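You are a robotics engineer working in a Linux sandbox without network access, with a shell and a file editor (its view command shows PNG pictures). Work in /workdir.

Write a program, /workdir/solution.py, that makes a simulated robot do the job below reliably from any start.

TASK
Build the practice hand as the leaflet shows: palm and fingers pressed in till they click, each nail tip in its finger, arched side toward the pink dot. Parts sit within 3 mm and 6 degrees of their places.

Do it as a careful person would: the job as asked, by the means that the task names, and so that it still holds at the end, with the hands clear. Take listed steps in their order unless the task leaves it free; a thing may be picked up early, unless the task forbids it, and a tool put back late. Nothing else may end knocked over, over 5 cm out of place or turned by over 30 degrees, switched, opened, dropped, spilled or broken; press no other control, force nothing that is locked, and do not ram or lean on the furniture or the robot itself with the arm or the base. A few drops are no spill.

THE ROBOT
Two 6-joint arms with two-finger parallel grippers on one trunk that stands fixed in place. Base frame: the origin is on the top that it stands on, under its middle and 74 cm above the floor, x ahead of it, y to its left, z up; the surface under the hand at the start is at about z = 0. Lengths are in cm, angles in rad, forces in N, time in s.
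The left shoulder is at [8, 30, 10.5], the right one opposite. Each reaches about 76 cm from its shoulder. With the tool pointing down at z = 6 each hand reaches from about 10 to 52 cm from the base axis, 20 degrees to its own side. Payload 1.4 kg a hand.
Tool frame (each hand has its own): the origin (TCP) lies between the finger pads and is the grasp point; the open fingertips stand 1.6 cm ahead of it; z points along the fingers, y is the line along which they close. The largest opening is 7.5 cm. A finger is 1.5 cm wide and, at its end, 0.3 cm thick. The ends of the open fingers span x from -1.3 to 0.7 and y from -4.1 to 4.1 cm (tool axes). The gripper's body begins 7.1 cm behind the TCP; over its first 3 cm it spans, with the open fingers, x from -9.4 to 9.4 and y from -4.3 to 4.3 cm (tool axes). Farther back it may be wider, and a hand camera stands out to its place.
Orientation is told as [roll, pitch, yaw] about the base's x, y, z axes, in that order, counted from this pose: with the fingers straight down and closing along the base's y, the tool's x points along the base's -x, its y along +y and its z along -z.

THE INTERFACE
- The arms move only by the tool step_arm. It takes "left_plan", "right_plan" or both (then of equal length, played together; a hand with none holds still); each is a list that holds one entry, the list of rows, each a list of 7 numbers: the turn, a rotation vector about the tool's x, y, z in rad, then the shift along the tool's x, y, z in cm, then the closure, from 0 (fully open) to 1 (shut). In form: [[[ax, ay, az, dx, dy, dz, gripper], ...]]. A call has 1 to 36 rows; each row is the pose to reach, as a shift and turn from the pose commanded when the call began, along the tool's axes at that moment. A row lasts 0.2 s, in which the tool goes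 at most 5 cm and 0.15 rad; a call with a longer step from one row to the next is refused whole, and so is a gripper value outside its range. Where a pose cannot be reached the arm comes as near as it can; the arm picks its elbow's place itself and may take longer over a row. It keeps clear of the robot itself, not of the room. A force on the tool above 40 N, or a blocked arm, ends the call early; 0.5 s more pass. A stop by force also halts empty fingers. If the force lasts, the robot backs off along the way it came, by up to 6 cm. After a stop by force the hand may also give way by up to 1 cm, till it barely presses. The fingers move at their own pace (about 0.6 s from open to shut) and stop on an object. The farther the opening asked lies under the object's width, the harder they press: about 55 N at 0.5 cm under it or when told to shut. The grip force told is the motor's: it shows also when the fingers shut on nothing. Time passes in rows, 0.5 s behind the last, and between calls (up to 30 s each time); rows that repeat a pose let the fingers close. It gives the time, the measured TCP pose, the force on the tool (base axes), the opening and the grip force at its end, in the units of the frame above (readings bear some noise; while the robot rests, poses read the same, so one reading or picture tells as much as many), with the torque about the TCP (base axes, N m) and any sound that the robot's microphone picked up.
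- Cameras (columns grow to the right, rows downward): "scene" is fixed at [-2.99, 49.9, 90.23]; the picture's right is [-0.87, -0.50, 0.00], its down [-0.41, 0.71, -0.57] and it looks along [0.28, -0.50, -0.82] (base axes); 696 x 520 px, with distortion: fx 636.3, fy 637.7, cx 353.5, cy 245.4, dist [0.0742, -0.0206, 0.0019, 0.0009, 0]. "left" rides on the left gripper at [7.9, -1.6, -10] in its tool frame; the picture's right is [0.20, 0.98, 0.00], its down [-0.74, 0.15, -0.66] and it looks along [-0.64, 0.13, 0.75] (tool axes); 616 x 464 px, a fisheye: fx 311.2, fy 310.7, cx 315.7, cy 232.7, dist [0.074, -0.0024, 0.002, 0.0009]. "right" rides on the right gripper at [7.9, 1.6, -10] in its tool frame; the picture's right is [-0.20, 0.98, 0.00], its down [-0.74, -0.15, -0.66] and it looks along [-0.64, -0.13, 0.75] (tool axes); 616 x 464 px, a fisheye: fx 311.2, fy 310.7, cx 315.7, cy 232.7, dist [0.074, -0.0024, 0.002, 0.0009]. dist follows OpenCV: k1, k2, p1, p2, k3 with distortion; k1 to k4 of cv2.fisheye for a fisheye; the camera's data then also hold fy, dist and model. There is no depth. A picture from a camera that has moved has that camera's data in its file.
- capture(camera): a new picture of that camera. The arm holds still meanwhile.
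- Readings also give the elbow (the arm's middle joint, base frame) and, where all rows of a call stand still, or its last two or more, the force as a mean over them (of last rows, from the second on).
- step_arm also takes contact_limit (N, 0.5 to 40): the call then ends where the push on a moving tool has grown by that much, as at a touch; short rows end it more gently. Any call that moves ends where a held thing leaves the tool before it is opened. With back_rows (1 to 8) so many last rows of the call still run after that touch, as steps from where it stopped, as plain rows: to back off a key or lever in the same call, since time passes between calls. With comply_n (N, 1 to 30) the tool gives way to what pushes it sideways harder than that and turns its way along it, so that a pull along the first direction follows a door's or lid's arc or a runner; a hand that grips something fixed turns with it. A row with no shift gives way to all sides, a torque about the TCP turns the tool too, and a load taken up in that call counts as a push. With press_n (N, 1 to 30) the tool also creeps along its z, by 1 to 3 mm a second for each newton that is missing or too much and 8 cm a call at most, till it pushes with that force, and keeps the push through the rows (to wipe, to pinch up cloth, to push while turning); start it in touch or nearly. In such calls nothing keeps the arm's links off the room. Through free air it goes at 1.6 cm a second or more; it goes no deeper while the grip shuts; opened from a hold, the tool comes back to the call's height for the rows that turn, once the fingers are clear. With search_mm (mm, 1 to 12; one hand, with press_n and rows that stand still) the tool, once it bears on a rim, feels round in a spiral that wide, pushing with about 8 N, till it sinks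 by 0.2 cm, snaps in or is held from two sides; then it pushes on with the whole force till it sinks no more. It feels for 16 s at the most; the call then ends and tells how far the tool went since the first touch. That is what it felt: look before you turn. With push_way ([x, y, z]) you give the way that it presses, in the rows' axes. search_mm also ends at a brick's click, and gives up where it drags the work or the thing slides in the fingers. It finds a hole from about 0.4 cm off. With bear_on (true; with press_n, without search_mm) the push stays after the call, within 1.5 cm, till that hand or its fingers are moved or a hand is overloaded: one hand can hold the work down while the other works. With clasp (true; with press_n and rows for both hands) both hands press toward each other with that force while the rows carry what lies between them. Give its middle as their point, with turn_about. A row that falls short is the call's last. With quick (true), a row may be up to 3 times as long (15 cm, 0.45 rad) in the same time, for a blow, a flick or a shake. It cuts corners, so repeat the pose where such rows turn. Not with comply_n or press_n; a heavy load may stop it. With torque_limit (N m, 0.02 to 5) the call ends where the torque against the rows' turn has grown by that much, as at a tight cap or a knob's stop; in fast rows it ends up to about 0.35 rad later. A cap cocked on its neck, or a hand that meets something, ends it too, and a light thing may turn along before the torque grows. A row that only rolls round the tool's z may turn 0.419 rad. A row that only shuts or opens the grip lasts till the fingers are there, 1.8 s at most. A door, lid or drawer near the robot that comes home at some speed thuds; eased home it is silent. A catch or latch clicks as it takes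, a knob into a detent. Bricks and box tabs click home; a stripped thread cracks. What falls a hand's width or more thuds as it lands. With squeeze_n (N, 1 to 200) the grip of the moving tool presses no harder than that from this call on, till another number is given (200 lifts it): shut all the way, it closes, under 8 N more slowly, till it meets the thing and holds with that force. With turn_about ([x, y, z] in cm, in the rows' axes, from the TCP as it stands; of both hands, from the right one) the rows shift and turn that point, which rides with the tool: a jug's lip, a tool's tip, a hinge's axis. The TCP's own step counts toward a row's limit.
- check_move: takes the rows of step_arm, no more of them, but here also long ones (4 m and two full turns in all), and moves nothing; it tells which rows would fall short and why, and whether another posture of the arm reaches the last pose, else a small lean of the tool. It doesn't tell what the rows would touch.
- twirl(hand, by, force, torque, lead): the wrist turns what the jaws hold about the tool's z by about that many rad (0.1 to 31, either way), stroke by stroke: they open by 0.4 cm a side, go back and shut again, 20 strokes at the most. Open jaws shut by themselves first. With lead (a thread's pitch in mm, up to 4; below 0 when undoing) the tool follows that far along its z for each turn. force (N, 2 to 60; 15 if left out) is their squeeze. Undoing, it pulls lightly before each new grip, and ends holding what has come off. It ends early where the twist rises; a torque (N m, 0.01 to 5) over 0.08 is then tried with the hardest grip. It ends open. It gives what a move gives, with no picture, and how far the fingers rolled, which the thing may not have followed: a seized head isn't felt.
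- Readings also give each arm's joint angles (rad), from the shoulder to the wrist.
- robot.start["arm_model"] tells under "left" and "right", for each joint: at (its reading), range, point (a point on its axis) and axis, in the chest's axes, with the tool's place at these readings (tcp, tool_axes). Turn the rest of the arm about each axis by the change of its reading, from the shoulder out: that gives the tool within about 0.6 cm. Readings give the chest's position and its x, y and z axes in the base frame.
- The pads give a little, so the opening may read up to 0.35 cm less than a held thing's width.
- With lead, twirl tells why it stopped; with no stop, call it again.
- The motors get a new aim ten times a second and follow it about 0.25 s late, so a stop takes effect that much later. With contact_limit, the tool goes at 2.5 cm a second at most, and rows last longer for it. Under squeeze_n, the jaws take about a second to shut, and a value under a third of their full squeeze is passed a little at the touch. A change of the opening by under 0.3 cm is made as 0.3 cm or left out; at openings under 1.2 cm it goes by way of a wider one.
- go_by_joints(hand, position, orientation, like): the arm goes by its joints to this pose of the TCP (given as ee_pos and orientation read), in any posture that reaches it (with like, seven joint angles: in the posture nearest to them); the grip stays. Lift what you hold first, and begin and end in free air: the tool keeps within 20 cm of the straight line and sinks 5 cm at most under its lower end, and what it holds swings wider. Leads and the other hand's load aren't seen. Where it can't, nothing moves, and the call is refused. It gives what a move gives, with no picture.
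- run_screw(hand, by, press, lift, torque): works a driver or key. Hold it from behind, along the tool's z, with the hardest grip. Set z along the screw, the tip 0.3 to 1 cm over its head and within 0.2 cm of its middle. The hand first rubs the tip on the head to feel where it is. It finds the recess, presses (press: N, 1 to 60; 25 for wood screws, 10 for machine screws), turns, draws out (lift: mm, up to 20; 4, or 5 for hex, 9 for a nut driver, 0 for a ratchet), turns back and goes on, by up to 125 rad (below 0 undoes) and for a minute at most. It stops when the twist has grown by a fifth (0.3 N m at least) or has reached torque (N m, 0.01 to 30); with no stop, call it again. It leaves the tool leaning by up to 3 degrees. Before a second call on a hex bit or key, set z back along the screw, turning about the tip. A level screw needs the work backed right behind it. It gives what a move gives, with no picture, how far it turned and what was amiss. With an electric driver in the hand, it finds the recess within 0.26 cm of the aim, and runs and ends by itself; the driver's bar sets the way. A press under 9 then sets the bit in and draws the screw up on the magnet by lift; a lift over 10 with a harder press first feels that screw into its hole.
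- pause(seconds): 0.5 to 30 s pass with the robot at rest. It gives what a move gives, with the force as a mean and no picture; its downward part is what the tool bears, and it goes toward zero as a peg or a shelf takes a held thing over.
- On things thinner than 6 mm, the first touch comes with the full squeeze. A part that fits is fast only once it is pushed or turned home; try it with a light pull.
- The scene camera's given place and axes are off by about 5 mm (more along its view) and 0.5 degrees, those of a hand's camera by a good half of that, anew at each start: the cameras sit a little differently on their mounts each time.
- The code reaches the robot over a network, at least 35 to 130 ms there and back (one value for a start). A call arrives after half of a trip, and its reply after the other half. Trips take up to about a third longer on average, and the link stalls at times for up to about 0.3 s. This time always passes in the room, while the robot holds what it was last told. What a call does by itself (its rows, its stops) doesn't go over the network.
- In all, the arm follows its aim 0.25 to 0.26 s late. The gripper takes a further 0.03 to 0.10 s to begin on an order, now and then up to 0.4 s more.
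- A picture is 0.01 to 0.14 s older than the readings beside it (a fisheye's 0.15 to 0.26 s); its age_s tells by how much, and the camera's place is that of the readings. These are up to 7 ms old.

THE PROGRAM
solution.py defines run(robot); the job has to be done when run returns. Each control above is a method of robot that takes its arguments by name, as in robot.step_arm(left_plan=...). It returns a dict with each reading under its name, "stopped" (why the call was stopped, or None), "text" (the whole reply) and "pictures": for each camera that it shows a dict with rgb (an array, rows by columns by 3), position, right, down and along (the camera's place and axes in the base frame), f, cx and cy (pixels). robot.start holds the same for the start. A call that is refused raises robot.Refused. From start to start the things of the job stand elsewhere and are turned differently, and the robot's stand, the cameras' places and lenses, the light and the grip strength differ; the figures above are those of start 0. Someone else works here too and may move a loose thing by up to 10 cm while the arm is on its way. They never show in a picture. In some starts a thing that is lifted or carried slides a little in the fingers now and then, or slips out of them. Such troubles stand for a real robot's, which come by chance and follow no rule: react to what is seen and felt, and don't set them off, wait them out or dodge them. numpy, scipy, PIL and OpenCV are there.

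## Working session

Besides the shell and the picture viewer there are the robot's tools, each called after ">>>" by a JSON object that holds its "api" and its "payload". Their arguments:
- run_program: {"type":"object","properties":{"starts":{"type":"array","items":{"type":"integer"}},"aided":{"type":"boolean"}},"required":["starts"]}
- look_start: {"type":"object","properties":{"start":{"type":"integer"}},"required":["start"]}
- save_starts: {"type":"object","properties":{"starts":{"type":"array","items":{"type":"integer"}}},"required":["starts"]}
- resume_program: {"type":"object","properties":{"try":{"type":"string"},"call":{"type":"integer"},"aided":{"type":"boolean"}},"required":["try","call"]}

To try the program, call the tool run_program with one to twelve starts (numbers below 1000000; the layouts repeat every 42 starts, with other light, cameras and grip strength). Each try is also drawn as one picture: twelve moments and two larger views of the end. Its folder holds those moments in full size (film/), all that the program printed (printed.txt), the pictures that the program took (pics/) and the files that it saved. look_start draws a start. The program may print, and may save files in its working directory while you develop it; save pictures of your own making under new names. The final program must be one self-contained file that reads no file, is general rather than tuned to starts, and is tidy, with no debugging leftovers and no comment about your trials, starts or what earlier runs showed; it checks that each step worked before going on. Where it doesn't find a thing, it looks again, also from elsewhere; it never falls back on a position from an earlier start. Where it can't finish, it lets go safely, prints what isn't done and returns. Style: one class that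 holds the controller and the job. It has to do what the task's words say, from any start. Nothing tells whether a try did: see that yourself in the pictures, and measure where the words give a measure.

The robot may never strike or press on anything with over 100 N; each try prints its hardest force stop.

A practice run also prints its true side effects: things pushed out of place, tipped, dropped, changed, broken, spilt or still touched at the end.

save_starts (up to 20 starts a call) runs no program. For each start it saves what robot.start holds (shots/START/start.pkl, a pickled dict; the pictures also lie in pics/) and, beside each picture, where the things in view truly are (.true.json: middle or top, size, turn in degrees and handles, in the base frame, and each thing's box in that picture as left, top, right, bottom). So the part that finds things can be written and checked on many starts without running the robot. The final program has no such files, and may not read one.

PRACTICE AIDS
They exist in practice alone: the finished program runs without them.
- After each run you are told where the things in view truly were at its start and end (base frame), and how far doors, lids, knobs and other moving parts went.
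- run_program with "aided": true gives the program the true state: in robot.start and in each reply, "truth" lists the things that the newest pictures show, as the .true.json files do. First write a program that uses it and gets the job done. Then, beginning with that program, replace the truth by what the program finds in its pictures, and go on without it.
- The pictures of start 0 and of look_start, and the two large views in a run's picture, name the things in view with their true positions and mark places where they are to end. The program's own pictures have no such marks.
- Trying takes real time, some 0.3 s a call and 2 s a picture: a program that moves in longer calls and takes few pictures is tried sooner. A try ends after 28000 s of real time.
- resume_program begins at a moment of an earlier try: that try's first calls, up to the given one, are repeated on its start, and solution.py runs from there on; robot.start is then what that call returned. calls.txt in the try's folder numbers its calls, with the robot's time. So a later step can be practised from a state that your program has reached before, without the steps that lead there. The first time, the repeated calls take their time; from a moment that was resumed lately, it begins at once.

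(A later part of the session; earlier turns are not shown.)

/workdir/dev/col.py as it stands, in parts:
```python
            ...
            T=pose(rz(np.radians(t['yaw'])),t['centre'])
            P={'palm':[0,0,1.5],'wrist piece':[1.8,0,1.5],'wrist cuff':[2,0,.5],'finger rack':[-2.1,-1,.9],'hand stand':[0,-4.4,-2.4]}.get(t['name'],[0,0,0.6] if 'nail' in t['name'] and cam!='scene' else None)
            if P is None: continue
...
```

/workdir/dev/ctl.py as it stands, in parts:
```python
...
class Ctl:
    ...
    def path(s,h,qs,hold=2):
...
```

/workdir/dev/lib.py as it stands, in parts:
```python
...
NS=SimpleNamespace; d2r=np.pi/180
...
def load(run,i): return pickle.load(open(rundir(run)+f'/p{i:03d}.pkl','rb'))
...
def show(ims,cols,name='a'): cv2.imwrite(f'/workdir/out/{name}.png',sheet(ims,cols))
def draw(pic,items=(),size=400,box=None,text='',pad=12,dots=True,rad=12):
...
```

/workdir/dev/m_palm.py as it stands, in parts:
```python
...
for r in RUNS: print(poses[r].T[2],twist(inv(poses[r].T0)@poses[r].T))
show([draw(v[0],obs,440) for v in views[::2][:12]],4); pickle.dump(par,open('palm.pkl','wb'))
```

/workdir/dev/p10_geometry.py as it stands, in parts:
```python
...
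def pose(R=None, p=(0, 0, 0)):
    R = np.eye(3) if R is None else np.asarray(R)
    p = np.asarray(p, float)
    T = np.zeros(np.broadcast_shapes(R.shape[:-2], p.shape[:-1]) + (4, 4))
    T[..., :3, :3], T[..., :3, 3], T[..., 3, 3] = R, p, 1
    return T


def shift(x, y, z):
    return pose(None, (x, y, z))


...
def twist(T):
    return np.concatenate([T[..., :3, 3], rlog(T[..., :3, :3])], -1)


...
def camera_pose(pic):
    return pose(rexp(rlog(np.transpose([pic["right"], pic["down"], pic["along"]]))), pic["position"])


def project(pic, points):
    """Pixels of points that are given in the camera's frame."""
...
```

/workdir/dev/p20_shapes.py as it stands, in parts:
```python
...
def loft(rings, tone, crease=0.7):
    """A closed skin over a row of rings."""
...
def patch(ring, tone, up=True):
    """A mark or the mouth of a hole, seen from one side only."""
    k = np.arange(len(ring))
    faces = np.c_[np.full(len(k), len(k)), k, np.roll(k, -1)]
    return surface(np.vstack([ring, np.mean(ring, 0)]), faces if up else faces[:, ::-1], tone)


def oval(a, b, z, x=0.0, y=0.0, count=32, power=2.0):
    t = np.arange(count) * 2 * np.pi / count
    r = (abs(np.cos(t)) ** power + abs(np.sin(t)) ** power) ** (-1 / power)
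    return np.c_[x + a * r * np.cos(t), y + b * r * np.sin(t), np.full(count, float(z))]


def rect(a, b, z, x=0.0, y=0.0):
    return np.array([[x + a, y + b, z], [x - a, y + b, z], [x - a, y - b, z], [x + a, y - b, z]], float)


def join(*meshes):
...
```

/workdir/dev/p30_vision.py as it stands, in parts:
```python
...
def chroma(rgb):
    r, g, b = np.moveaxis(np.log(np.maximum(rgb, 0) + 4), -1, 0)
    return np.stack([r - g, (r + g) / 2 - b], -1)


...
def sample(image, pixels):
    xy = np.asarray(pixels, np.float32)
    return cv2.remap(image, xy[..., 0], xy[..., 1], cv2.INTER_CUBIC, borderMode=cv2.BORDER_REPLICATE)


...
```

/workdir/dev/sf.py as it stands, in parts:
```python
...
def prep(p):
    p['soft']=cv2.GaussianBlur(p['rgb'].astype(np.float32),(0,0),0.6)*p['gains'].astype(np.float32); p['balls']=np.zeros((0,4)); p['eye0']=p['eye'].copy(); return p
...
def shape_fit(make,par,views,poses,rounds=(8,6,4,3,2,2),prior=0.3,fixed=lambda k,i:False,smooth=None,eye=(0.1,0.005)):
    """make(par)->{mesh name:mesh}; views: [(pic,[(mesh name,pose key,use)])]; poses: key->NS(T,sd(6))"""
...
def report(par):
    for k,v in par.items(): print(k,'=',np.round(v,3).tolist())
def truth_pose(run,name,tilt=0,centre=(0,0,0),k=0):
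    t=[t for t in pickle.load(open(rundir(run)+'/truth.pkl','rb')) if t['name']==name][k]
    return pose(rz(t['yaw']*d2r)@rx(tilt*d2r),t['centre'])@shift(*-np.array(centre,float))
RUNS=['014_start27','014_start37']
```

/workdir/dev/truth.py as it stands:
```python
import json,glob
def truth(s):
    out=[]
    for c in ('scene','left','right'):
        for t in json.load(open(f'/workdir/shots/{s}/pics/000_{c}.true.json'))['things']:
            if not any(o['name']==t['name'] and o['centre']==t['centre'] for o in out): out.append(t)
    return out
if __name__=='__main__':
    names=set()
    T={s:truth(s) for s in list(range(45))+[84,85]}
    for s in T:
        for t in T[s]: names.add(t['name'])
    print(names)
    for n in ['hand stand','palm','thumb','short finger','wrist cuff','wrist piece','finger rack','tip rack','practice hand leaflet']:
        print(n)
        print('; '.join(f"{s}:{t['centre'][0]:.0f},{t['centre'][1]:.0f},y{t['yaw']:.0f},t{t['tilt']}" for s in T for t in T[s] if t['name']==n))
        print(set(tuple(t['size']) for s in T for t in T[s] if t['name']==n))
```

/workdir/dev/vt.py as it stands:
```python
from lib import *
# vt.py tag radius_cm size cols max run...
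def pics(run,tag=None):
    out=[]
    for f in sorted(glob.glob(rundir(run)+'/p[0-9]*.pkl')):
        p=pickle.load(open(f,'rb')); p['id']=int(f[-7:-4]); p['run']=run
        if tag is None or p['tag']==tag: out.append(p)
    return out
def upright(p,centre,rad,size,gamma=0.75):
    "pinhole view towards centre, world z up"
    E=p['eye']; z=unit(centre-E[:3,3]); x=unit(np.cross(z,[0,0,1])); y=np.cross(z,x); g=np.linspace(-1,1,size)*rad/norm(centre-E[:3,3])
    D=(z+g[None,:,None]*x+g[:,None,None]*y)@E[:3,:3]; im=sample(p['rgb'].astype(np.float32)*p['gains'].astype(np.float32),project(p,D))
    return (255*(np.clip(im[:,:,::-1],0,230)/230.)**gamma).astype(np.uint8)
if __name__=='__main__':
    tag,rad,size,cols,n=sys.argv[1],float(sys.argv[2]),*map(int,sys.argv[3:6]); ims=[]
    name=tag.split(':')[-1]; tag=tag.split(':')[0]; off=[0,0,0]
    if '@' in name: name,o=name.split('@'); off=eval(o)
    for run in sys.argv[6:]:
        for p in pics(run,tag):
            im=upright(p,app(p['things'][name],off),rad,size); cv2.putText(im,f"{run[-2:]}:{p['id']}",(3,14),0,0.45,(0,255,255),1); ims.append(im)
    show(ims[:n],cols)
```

View /workdir/out/short.png

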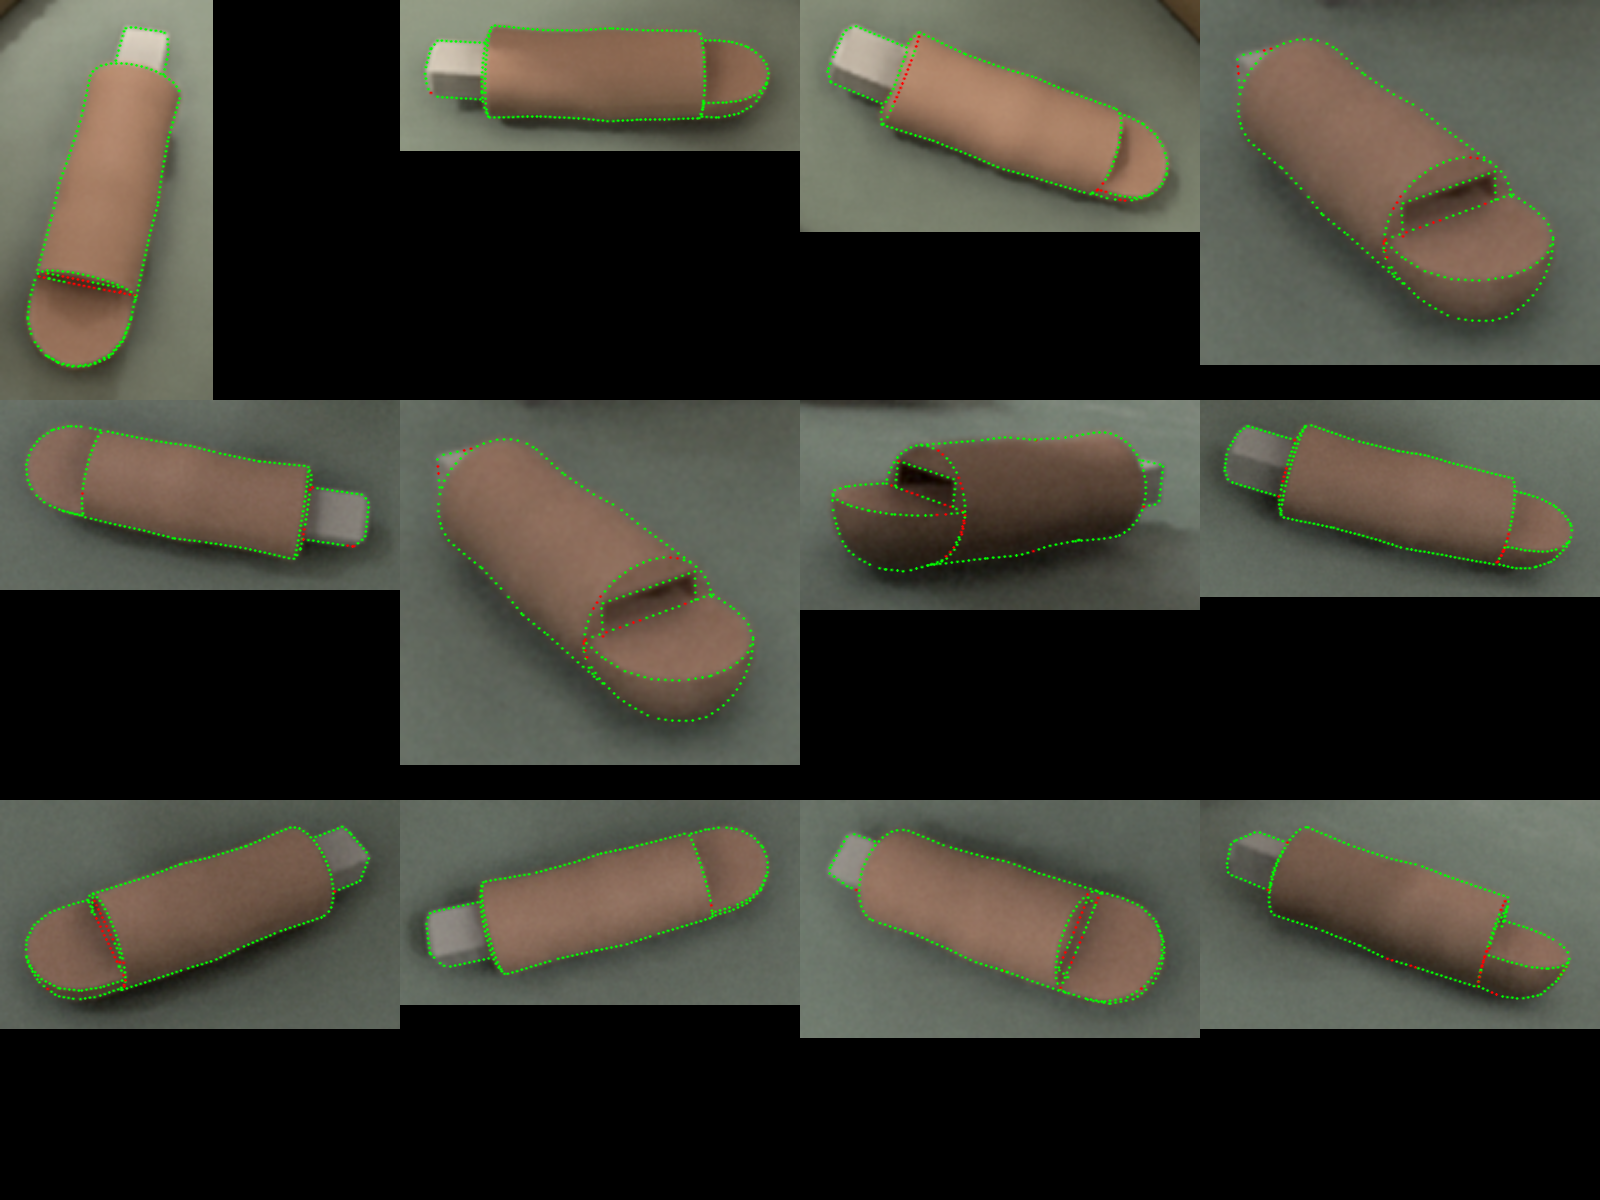

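View /workdir/out/thumb.png

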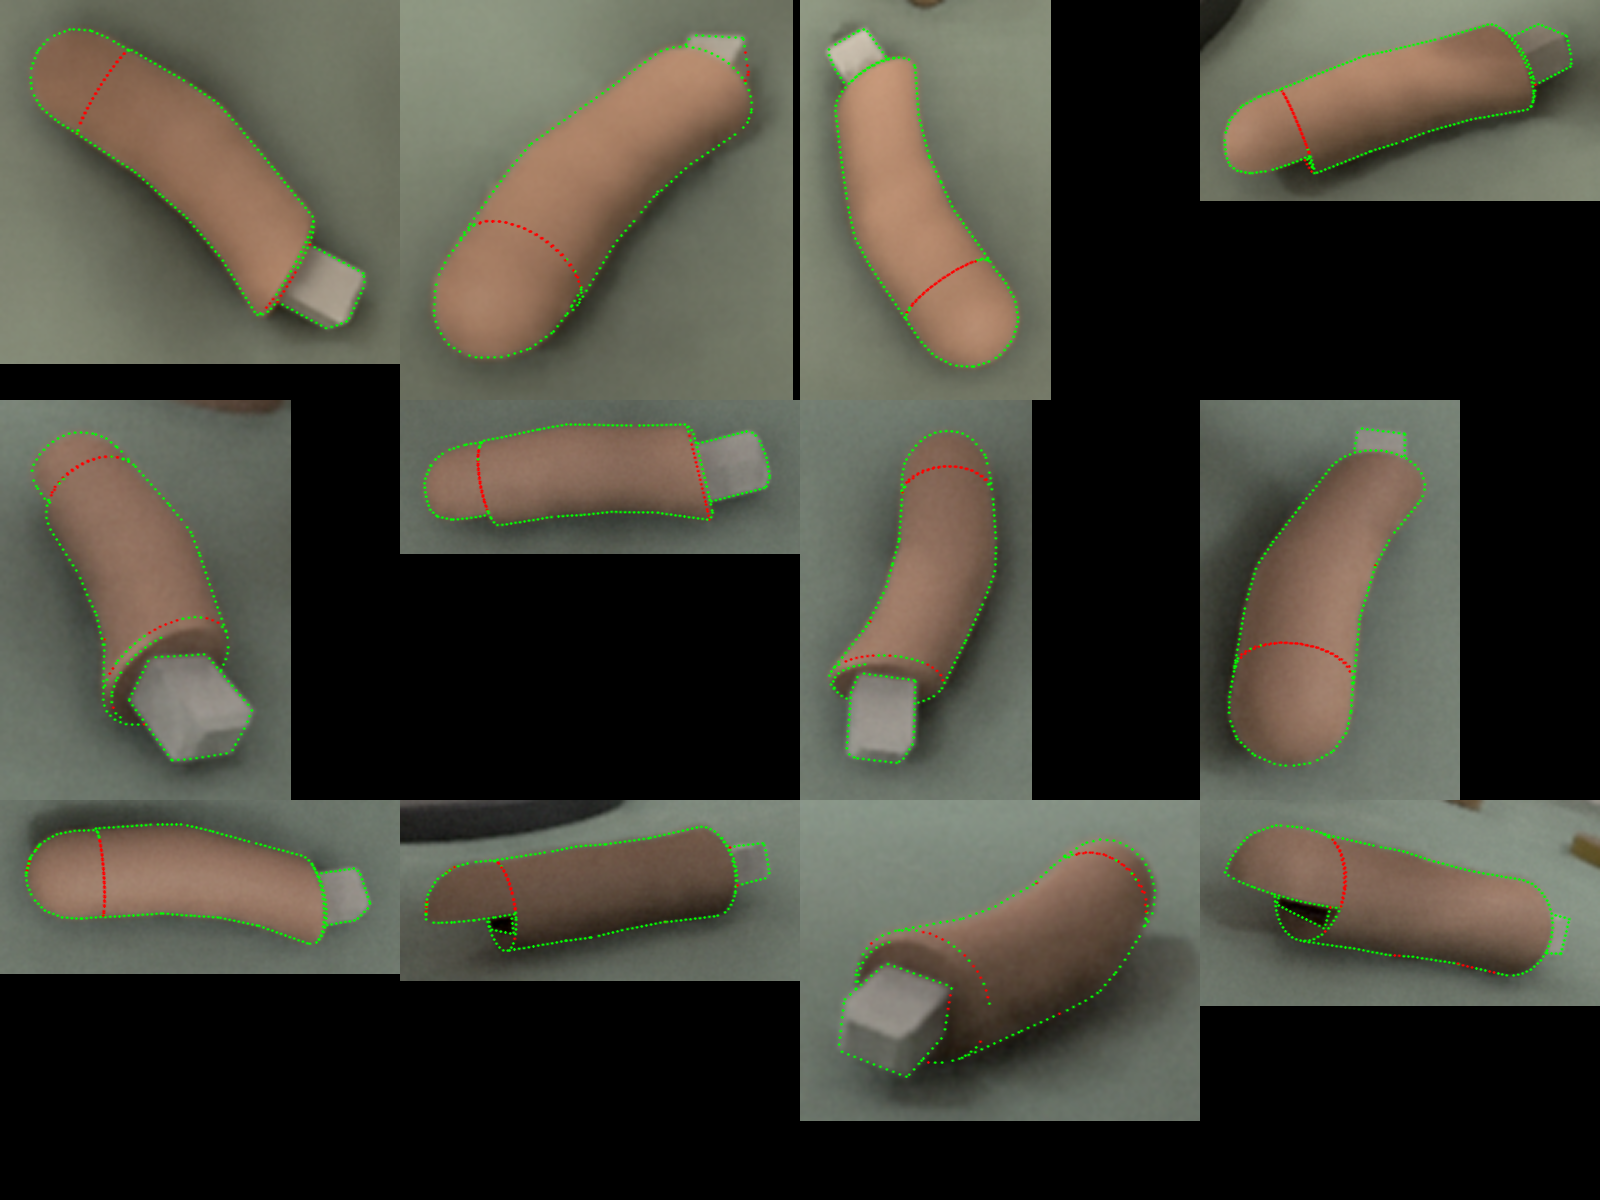

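```bash
cd /workdir/dev; python vt.py "finger rack:finger rack@[6,0,4]" 7 400 4 8 014_start27 014_start37; cp ../out/a.png ../out/b.png; python vt.py "tip rack:tip rack@[0,0,1.5]" 5.5 530 3 6 014_start27 014_start37
```

```text
(no output)
```

View /workdir/out/b.png

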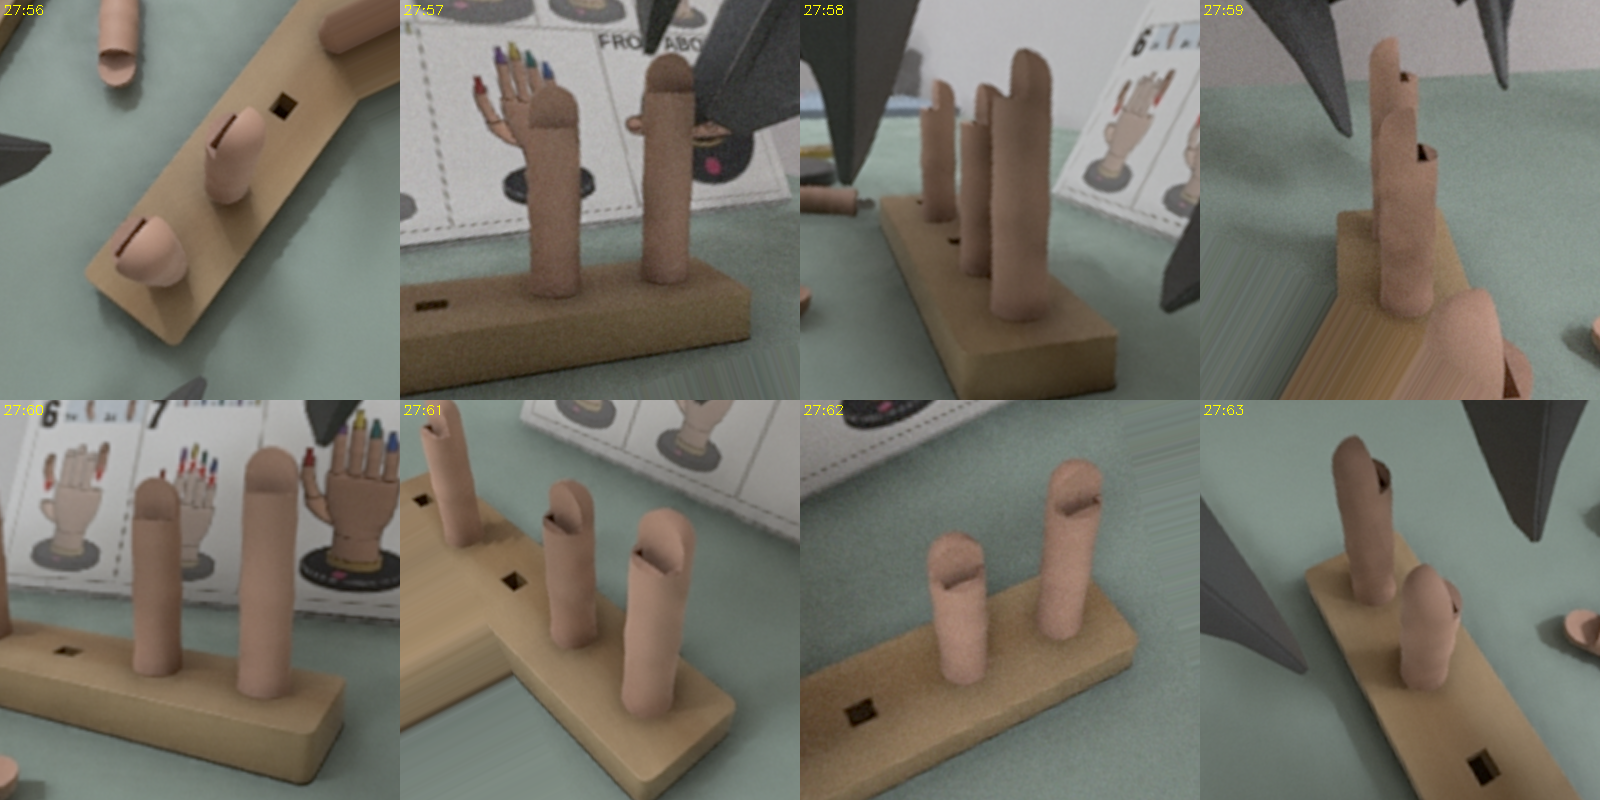

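View /workdir/out/a.png

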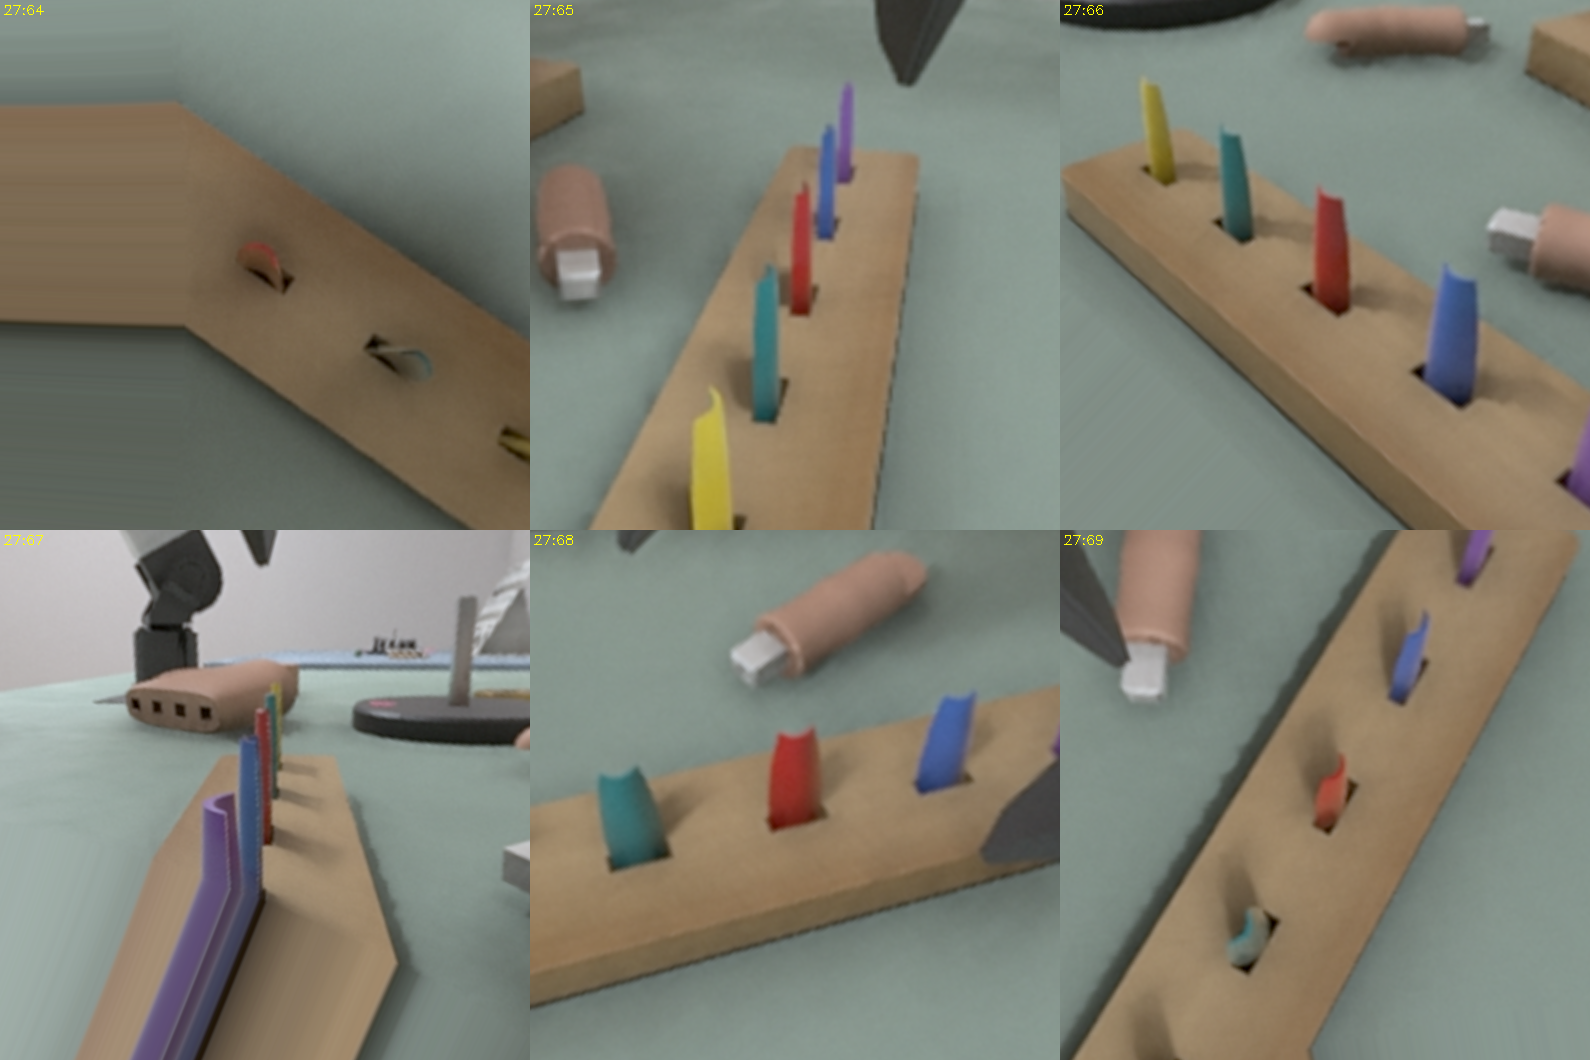

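```bash
cd /workdir/dev; cat > m_rest.py <<'E'
from sf import *
def digit(L,zs,rs,tip,wall,slot):
    zl=L-1.4
    rings=[oval(r,r,z,count=24) for z,r in zip(np.r_[0,0.085,np.array(zs)*zl,zl],np.r_[0.8,0.925,rs])]
    for f,r in zip((0.007,0.3,0.55,0.78,0.93,1),np.r_[rs[-1],tip]):
        o=oval(r,r,zl+1.4*f,count=24); o[:,1]=np.maximum(o[:,1],wall); rings.append(o)
    return join(loft(rings,SKIN,0.9),patch(rect(slot[0],slot[1],zl+.02,0,slot[2]),SKIN))
def rounded(a,b,r,z):
    t=np.linspace(0,np.pi/2,4); return np.vstack([np.c_[sx*(a-r)+r*np.cos(t+k*np.pi/2),sy*(b-r)+r*np.sin(t+k*np.pi/2),np.full(4,z)] for k,(sx,sy) in enumerate(((1,1),(-1,1),(-1,-1),(1,-1)))])
def nail(p,tone):
    u=np.linspace(-1,1,7); rings=[]
    for z,(w,back,front) in zip((0,0.9,1.6,2.3,2.9,p['top']),p['nail']):
        y=front+(back-p['th']-front)*u*u
        rings.append(np.vstack([np.c_[w*u,y,0*u+z],np.c_[w*u,y+p['th'],0*u+z][::-1]]))
    return loft(rings,tone,1.0)
which=sys.argv[1]
if which=='rack':
    def make(p):
        a,b,h,r=p['rack']
        return dict(m=digit(p['Lm'],p['zm'],p['rm'],p['tip'],p['wall'],p['slot']),l=digit(p['Ll'],p['zl'],p['rl'],p['tip'],p['wall'],p['slot']),
            r=join(loft([rounded(a,b,r,0),rounded(a,b,r,h)],WOOD),*[patch(rect(*p['hole'],h+.01,x),WOOD) for x in(-8.4,0)]))
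    zs=np.linspace(0,1,10)[1:-1]
    par=dict(Lm=7.1,Ll=8.2,zm=zs,zl=zs,rm=[.88]*9,rl=[.88]*9,tip=[.885,.835,.675,.41,.13],wall=-.115,slot=[.64,.2,-.31],rack=[10.8,2.4,1.8,.4],hole=[.5,.4])
    poses={}; views=[]
    for r in RUNS:
        T=truth_pose(r,'finger rack',0,(0,0,.9)); poses[r]=NS(T=T,sd=[.1,.1,.001,.001,.001,.02])
        for k,x in enumerate((-4.2,4.2,8.4)): poses[r+str(k)]=NS(T=T@shift(x,0,1.8),sd=[.1,.1,.001,.01,.01,.03])
        views+=[(prep(p),[('r',r,1),('m',r+'0',1),('m',r+'1',1),('l',r+'2',1)]) for p in pics(r,'finger rack')]
    fx=lambda k,i:k in('zm','zl')
elif which=='nail':
    tones=(YELLOW,TEAL,RED,BLUE,PURPLE)
    def make(p):
        a,b,h,r=p['rack']
        return dict({str(t):nail(p,t) for t in tones},r=join(loft([rounded(a,b,r,0),rounded(a,b,r,h)],WOOD),*[patch(rect(*p['hole'],h+.01,x),WOOD) for x in np.arange(-2,3)*3.4]))
    par=dict(nail=[[.6,.15,-.15]]*3+[[.55,.15,-.15],[.5,.15,-.15],[.42,.15,-.15]],top=3.5,th=.08,rack=[8.8,2,1.3,.3],hole=[.68,.23])
    poses={}; views=[]
    for r in RUNS:
        T=truth_pose(r,'tip rack',0,(0,0,.7)); T[2,3]=0; poses[r]=NS(T=T,sd=[.1,.1,.001,.001,.001,.02])
        for k in range(5): poses[r+str(k)]=NS(T=T@shift((k-2)*3.4,0,.4),sd=[.1,.1,.001,.02,.02,.02])
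        views+=[(prep(p),[('r',r,1)]+[(str(t),r+str(k),1) for k,t in enumerate(tones)]) for p in pics(r,'tip rack')]
    fx=lambda k,i:k=='nail' and i[0]==0
else:
    def make(p):
        return dict(c=join(loft([oval(a,b,z,count=40) for a,b,z in p['cuff']],GOLD,p['cc']),patch(rect(*p['chole'],1.01),GOLD)),
                    w=join(loft([oval(a,b,z,count=40) for a,b,z in p['wrist']],SKIN),patch(rect(*p['whole'],3.01),SKIN)))
    par=dict(cuff=[[3.0,2.2,0],[3.2,2.4,.25],[3.2,2.4,.75],[3,2.2,1]],cc=1.5,wrist=[[2.8,2,0],[2.7,1.9,1],[2.7,1.9,2],[2.8,2,3]],chole=[.85,.55],whole=[.85,.55]); poses={}; views=[]
    for r in RUNS:
        for m,n,h in(('c','wrist cuff',.5),('w','wrist piece',1.5)):
            poses[r+m]=NS(T=truth_pose(r,n,0,(0,0,h)),sd=[.1,.1,.001,.001,.001,.02]); views+=[(prep(p),[(m,r+m,1)]) for p in pics(r,n)]
    fx=lambda k,i:k=='cc' or (k=='wrist' and i[1]==2) or (k=='cuff' and i in((0,2),(3,2)))
_,obs=shape_fit(make,par,views,poses,(10,8,4),fixed=lambda k,i:True)
par,obs=shape_fit(make,par,views,poses,(4,4,3,2,2,2),fixed=fx,prior=0.1); report(par)
for k in poses: print(k,twist(inv(poses[k].T0)@poses[k].T))
if which=='nail':
    for t in tones:
        C=[]
        for o in obs:
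            if o.m==str(t):
                C.append(np.median(chroma(sample(o.pic['soft'],project(o.pic,app(o.T,[[0,-.1,z] for z in(1.5,2,2.5,3)]))[None])[0]),0))
        print(t,np.median(C,0),np.percentile(C,[20,80],axis=0).tolist())
show([draw(v[0],obs,530) for v in views[1::3][:6]],3,which)
E
(python m_rest.py rack > /tmp/o1 2>&1 &  python m_rest.py nail > /tmp/o2 2>&1; python m_rest.py cuff > /tmp/o3 2>&1; wait); cat /tmp/o1 /tmp/o2 /tmp/o3
```

```text
rms 0.403 w 0.744
rms 0.327 w 0.719
Lm = 7.101
Ll = 8.201
zm = [0.111, 0.222, 0.333, 0.444, 0.556, 0.667, 0.778, 0.889]
zl = [0.111, 0.222, 0.333, 0.444, 0.556, 0.667, 0.778, 0.889]
rm = [0.894, 0.869, 0.873, 0.892, 0.93, 0.866, 0.892, 0.893, 0.868]
rl = [0.884, 0.872, 0.866, 0.903, 0.913, 0.864, 0.876, 0.897, 0.867]
tip = [0.889, 0.842, 0.668, 0.421, 0.199]
wall = -0.116
slot = [0.628, 0.186, -0.319]
rack = [10.817, 2.407, 1.793, 0.425]
hole = [0.523, 0.423]
014_start27 [ 0.081 -0.066 -0.     0.001  0.001  0.005]
014_start270 [ 0.085 -0.091  0.    -0.001  0.     0.013]
014_start271 [ 0.097 -0.029 -0.     0.003  0.004  0.008]
014_start272 [ 0.11  -0.009  0.     0.001  0.003  0.008]
014_start37 [ 0.075 -0.065 -0.001  0.003  0.001  0.001]
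014_start370 [ 0.059 -0.06   0.    -0.001 -0.001 -0.005]
014_start371 [ 0.093 -0.041  0.     0.001  0.001 -0.01 ]
014_start372 [ 0.091 -0.035  0.     0.     0.003 -0.006]
rms 0.514 w 0.694
rms 0.326 w 0.739
nail = [[0.6, 0.15, -0.15], [0.585, 0.121, -0.218], [0.581, 0.118, -0.203], [0.538, 0.121, -0.21], [0.465, 0.11, -0.195], [0.361, 0.069, -0.175]]
top = 3.543
th = 0.001
rack = [8.796, 2.004, 1.337, 0.407]
hole = [0.657, 0.222]
014_start27 [ 0.044 -0.118  0.     0.001  0.001  0.   ]
014_start270 [ 0.057 -0.052  0.     0.001 -0.005  0.014]
014_start271 [ 0.073 -0.044 -0.     0.004 -0.006  0.022]
014_start272 [ 0.062 -0.069 -0.    -0.005 -0.001  0.02 ]
014_start273 [ 0.028 -0.036 -0.     0.002  0.013  0.051]
014_start274 [ 0.042 -0.057 -0.    -0.001  0.004  0.028]
014_start37 [ 0.052 -0.126 -0.     0.001 -0.001  0.008]
014_start370 [ 0.05  -0.131  0.     0.002 -0.003  0.001]
014_start371 [ 0.047 -0.093 -0.     0.003  0.    -0.008]
014_start372 [ 0.038 -0.06  -0.     0.004  0.005 -0.01 ]
014_start373 [ 0.047 -0.035  0.     0.003  0.003 -0.012]
014_start374 [ 0.051 -0.011  0.     0.002  0.002 -0.007]
8 [0.132 1.122] [[0.12059693336486817, 0.9954088211059571], [0.172446870803833, 1.2916841983795166]]
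9 [-0.59  -0.278] [[-0.796529746055603, -0.3878788471221924], [-0.24411029815673824, -0.0052178859710693025]]
6 [1.046 0.739] [[0.8146548748016358, 0.6399651527404785], [1.2558876991271972, 0.8780521154403687]]
10 [-0.314 -0.704] [[-0.38257124423980715, -0.7630931377410889], [-0.1385324954986572, -0.5184615135192872]]
7 [ 0.355 -0.439] [[0.2838868856430054, -0.48962879180908203], [0.4051560640335083, -0.31474504470825193]]
rms 0.491 w 0.75
rms 0.295 w 0.799
cuff = [[2.973, 2.179, 0.0], [3.147, 2.364, 0.096], [3.172, 2.347, 0.941], [3.186, 2.38, 1.0]]
cc = 1.5
wrist = [[2.796, 1.981, 0.0], [2.85, 2.031, 1.0], [2.838, 2.006, 2.0], [2.821, 2.008, 3.0]]
chole = [0.833, 0.539]
whole = [0.858, 0.55]
014_start27c [ 0.064  0.116 -0.    -0.001 -0.001 -0.009]
014_start27w [ 0.119  0.166 -0.    -0.001  0.001 -0.001]
014_start37c [-0.187 -0.042 -0.    -0.    -0.     0.001]
014_start37w [-0.095  0.033 -0.     0.002 -0.    -0.007]
```

View /workdir/out/nail.png

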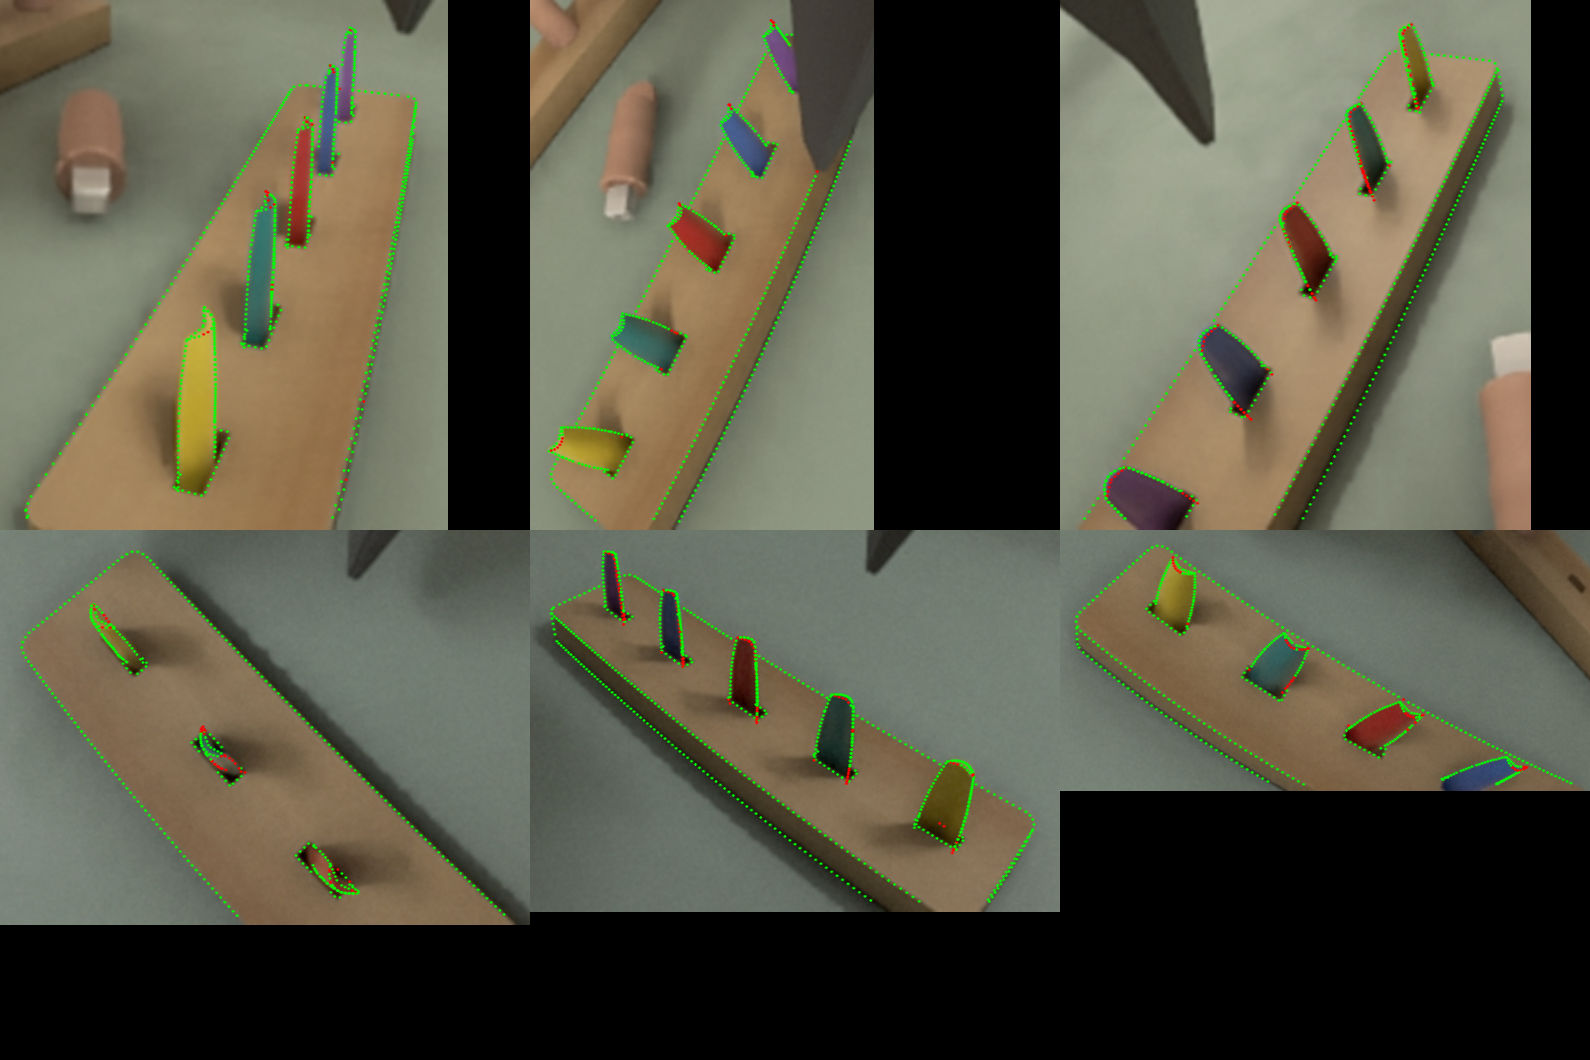

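View /workdir/out/cuff.png

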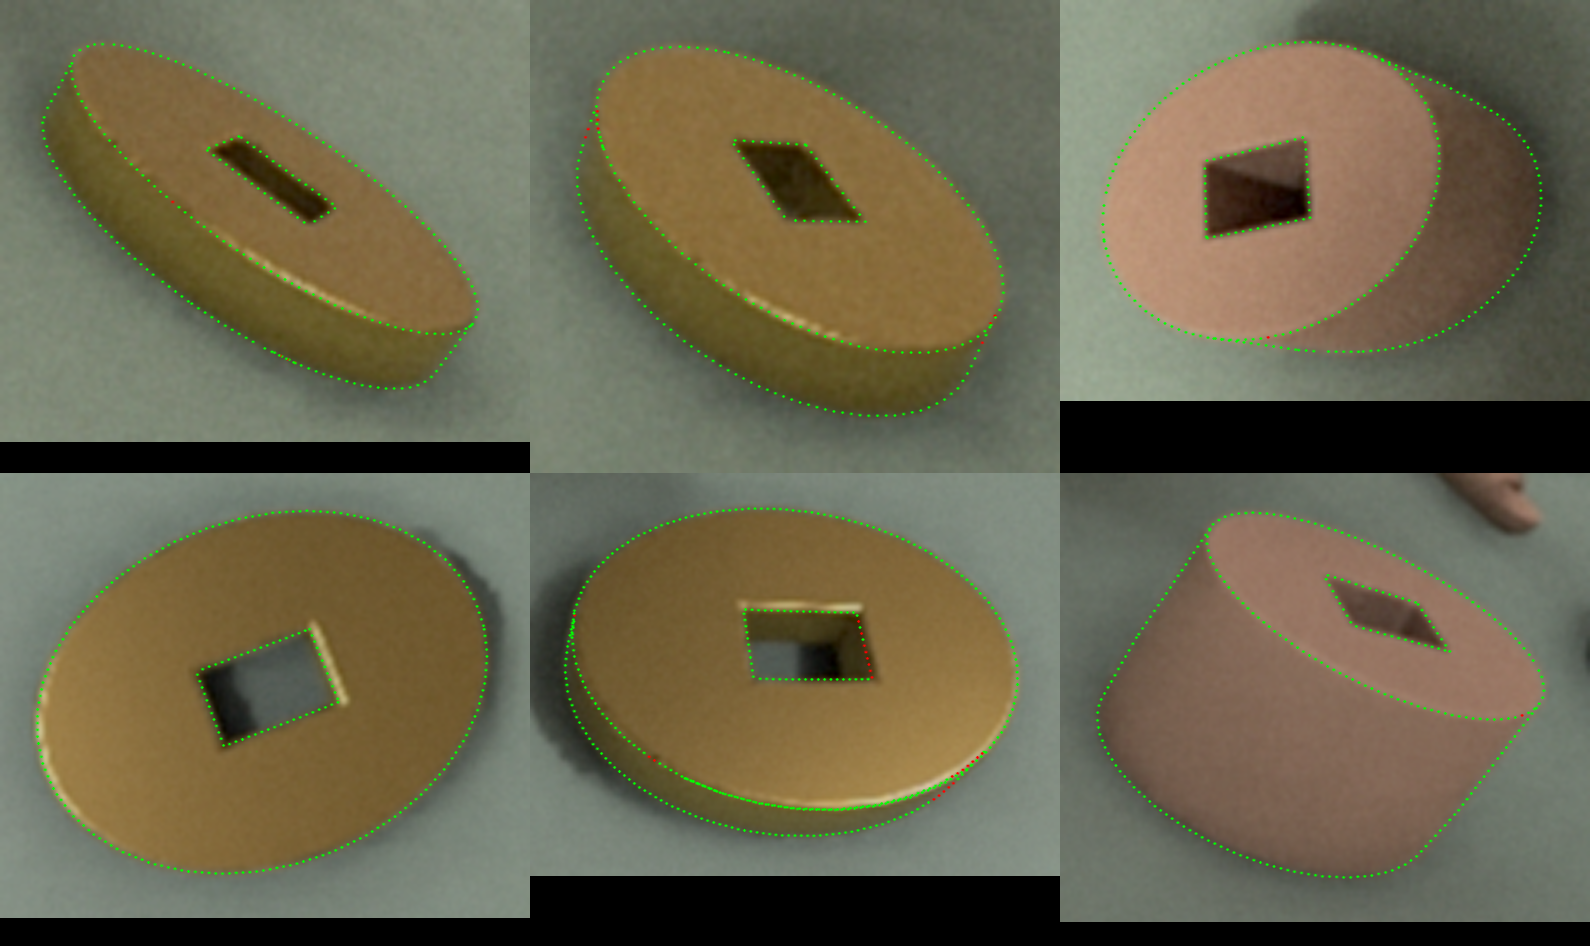

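```bash
cd /workdir/dev; cat > /tmp/l.py <<'E'
import sys; sys.path.insert(0,'/workdir/dev')
from vt import *
from truth import truth
ims=[]
for s in (0,5,27,13,21,33):
    st=pickle.load(open(f'/workdir/shots/{s}/start.pkl','rb')); p=st['pictures']['scene']; t=[t for t in truth(s) if 'leaflet' in t['name']][0]
    T=pose(rz(t['yaw']*d2r),[*t['centre'][:2],0]); im=p['rgb'][:,:,::-1].copy(); E=inv(camera_pose(p))@T
    P=[[-21,-9.65,0],[21,-9.65,0],[21,9.65,26.5],[-21,9.65,26.5]]
    cv2.polylines(im,[project(p,app(E,P)).astype(np.int32)],True,(0,0,255),1); cv2.polylines(im,[project(p,app(E,rect(21,9.65,0))).astype(np.int32)],True,(255,0,0),1)
    ims.append(cv2.resize(im,None,fx=.75,fy=.75,interpolation=cv2.INTER_AREA))
show(ims,3)
E
python /tmp/l.py
cat > m_palm2.py <<'E'
from sf import *
old=pickle.load(open('palm.pkl','rb'))
def make(p):
    body=loft([oval(a,b,z,count=32,power=w*5) for z,(a,b,w) in zip((0,0.8,1.8,3,4.2,5.5,6.8,8),p['body'])],SKIN)
    stub=loft([oval(a,b,z,x,count=20) for z,(x,a,b) in zip((p['z0'],1.3,2.0,2.7,3.4,p['zt']),p['stub'])],SKIN,1.0)
    holes=[patch(rect(*p['hole'],8.01,x),SKIN) for x in p['xs']]+[patch(rect(*p['hole'],p['zt']+.01,p['tx']),SKIN),patch(rect(*p['whole'],-.01),SKIN,False)]
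    return dict(palm=join(body,stub,*holes))
par=dict(body=old['body'],z0=0.6,zt=4.2,stub=[[-2.4,.57,.72],[-3.3,1.36,1.38],[-4.4,1.34,1.49],[-5.1,1.33,1.4],[-5.7,1.3,1.3],[-6.0,1.14,1.12]],hole=old['hole'],xs=[-3.3,-1.1,1.1,3.3],tx=-6.0,whole=old['whole'])
poses={r:NS(T=truth_pose(r,'palm',94.8,(-1.3,0,4)),sd=[.3]*3+[.03]*3) for r in RUNS}
views=[(prep(p),[('palm',r,1)]) for r in RUNS for p in pics(r,'palm')]
fx=lambda k,i:(k=='body' and i[0]==0) or k=='xs'
_,obs=shape_fit(make,par,views,poses,(10,8,4),fixed=lambda k,i:True)
par,obs=shape_fit(make,par,views,poses,(6,4,3,2,2),fixed=fx,prior=0.15); report(par)
for r in RUNS: print(poses[r].T[2],twist(inv(poses[r].T0)@poses[r].T))
show([draw(v[0],obs,400) for v in views[::3][:8]],4,'b')
E
python m_palm2.py
```

```text
rms 0.38 w 0.78
rms 0.316 w 0.765
body = [[2.8, 2.0, 0.4], [2.994, 1.935, 0.425], [3.53, 1.844, 0.479], [3.982, 1.782, 0.524], [4.294, 1.672, 0.591], [4.426, 1.582, 0.639], [4.521, 1.466, 0.726], [4.383, 1.104, 0.8]]
z0 = 0.544
zt = 4.203
stub = [[-2.328, 0.603, 0.752], [-3.257, 1.411, 1.363], [-4.315, 1.362, 1.502], [-5.225, 1.385, 1.404], [-5.657, 1.298, 1.287], [-5.992, 1.126, 1.116]]
hole = [0.477, 0.374]
xs = [-3.3, -1.1, 1.1, 3.3]
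tx = -6.0
whole = [0.826, 0.526]
[ 0.001  0.997 -0.081  2.017] [-0.048 -0.011  0.081 -0.002 -0.002  0.002]
[-0.     0.996 -0.085  2.042] [-0.112  0.005 -0.019  0.002  0.005 -0.   ]Traceback (most recent call last):
  File "/tmp/l.py", line 6, in <module>
    st=pickle.load(open(f'/workdir/shots/{s}/start.pkl','rb')); p=st['pictures']['scene']; t=[t for t in truth(s) if 'leaflet' in t['name']][0]
                                                                                             ~~~~~~~~~~~~~~~~~~~~~~~~~~~~~~~~~~~~~~~~~~~~~~~^^^
IndexError: list index out of range
```

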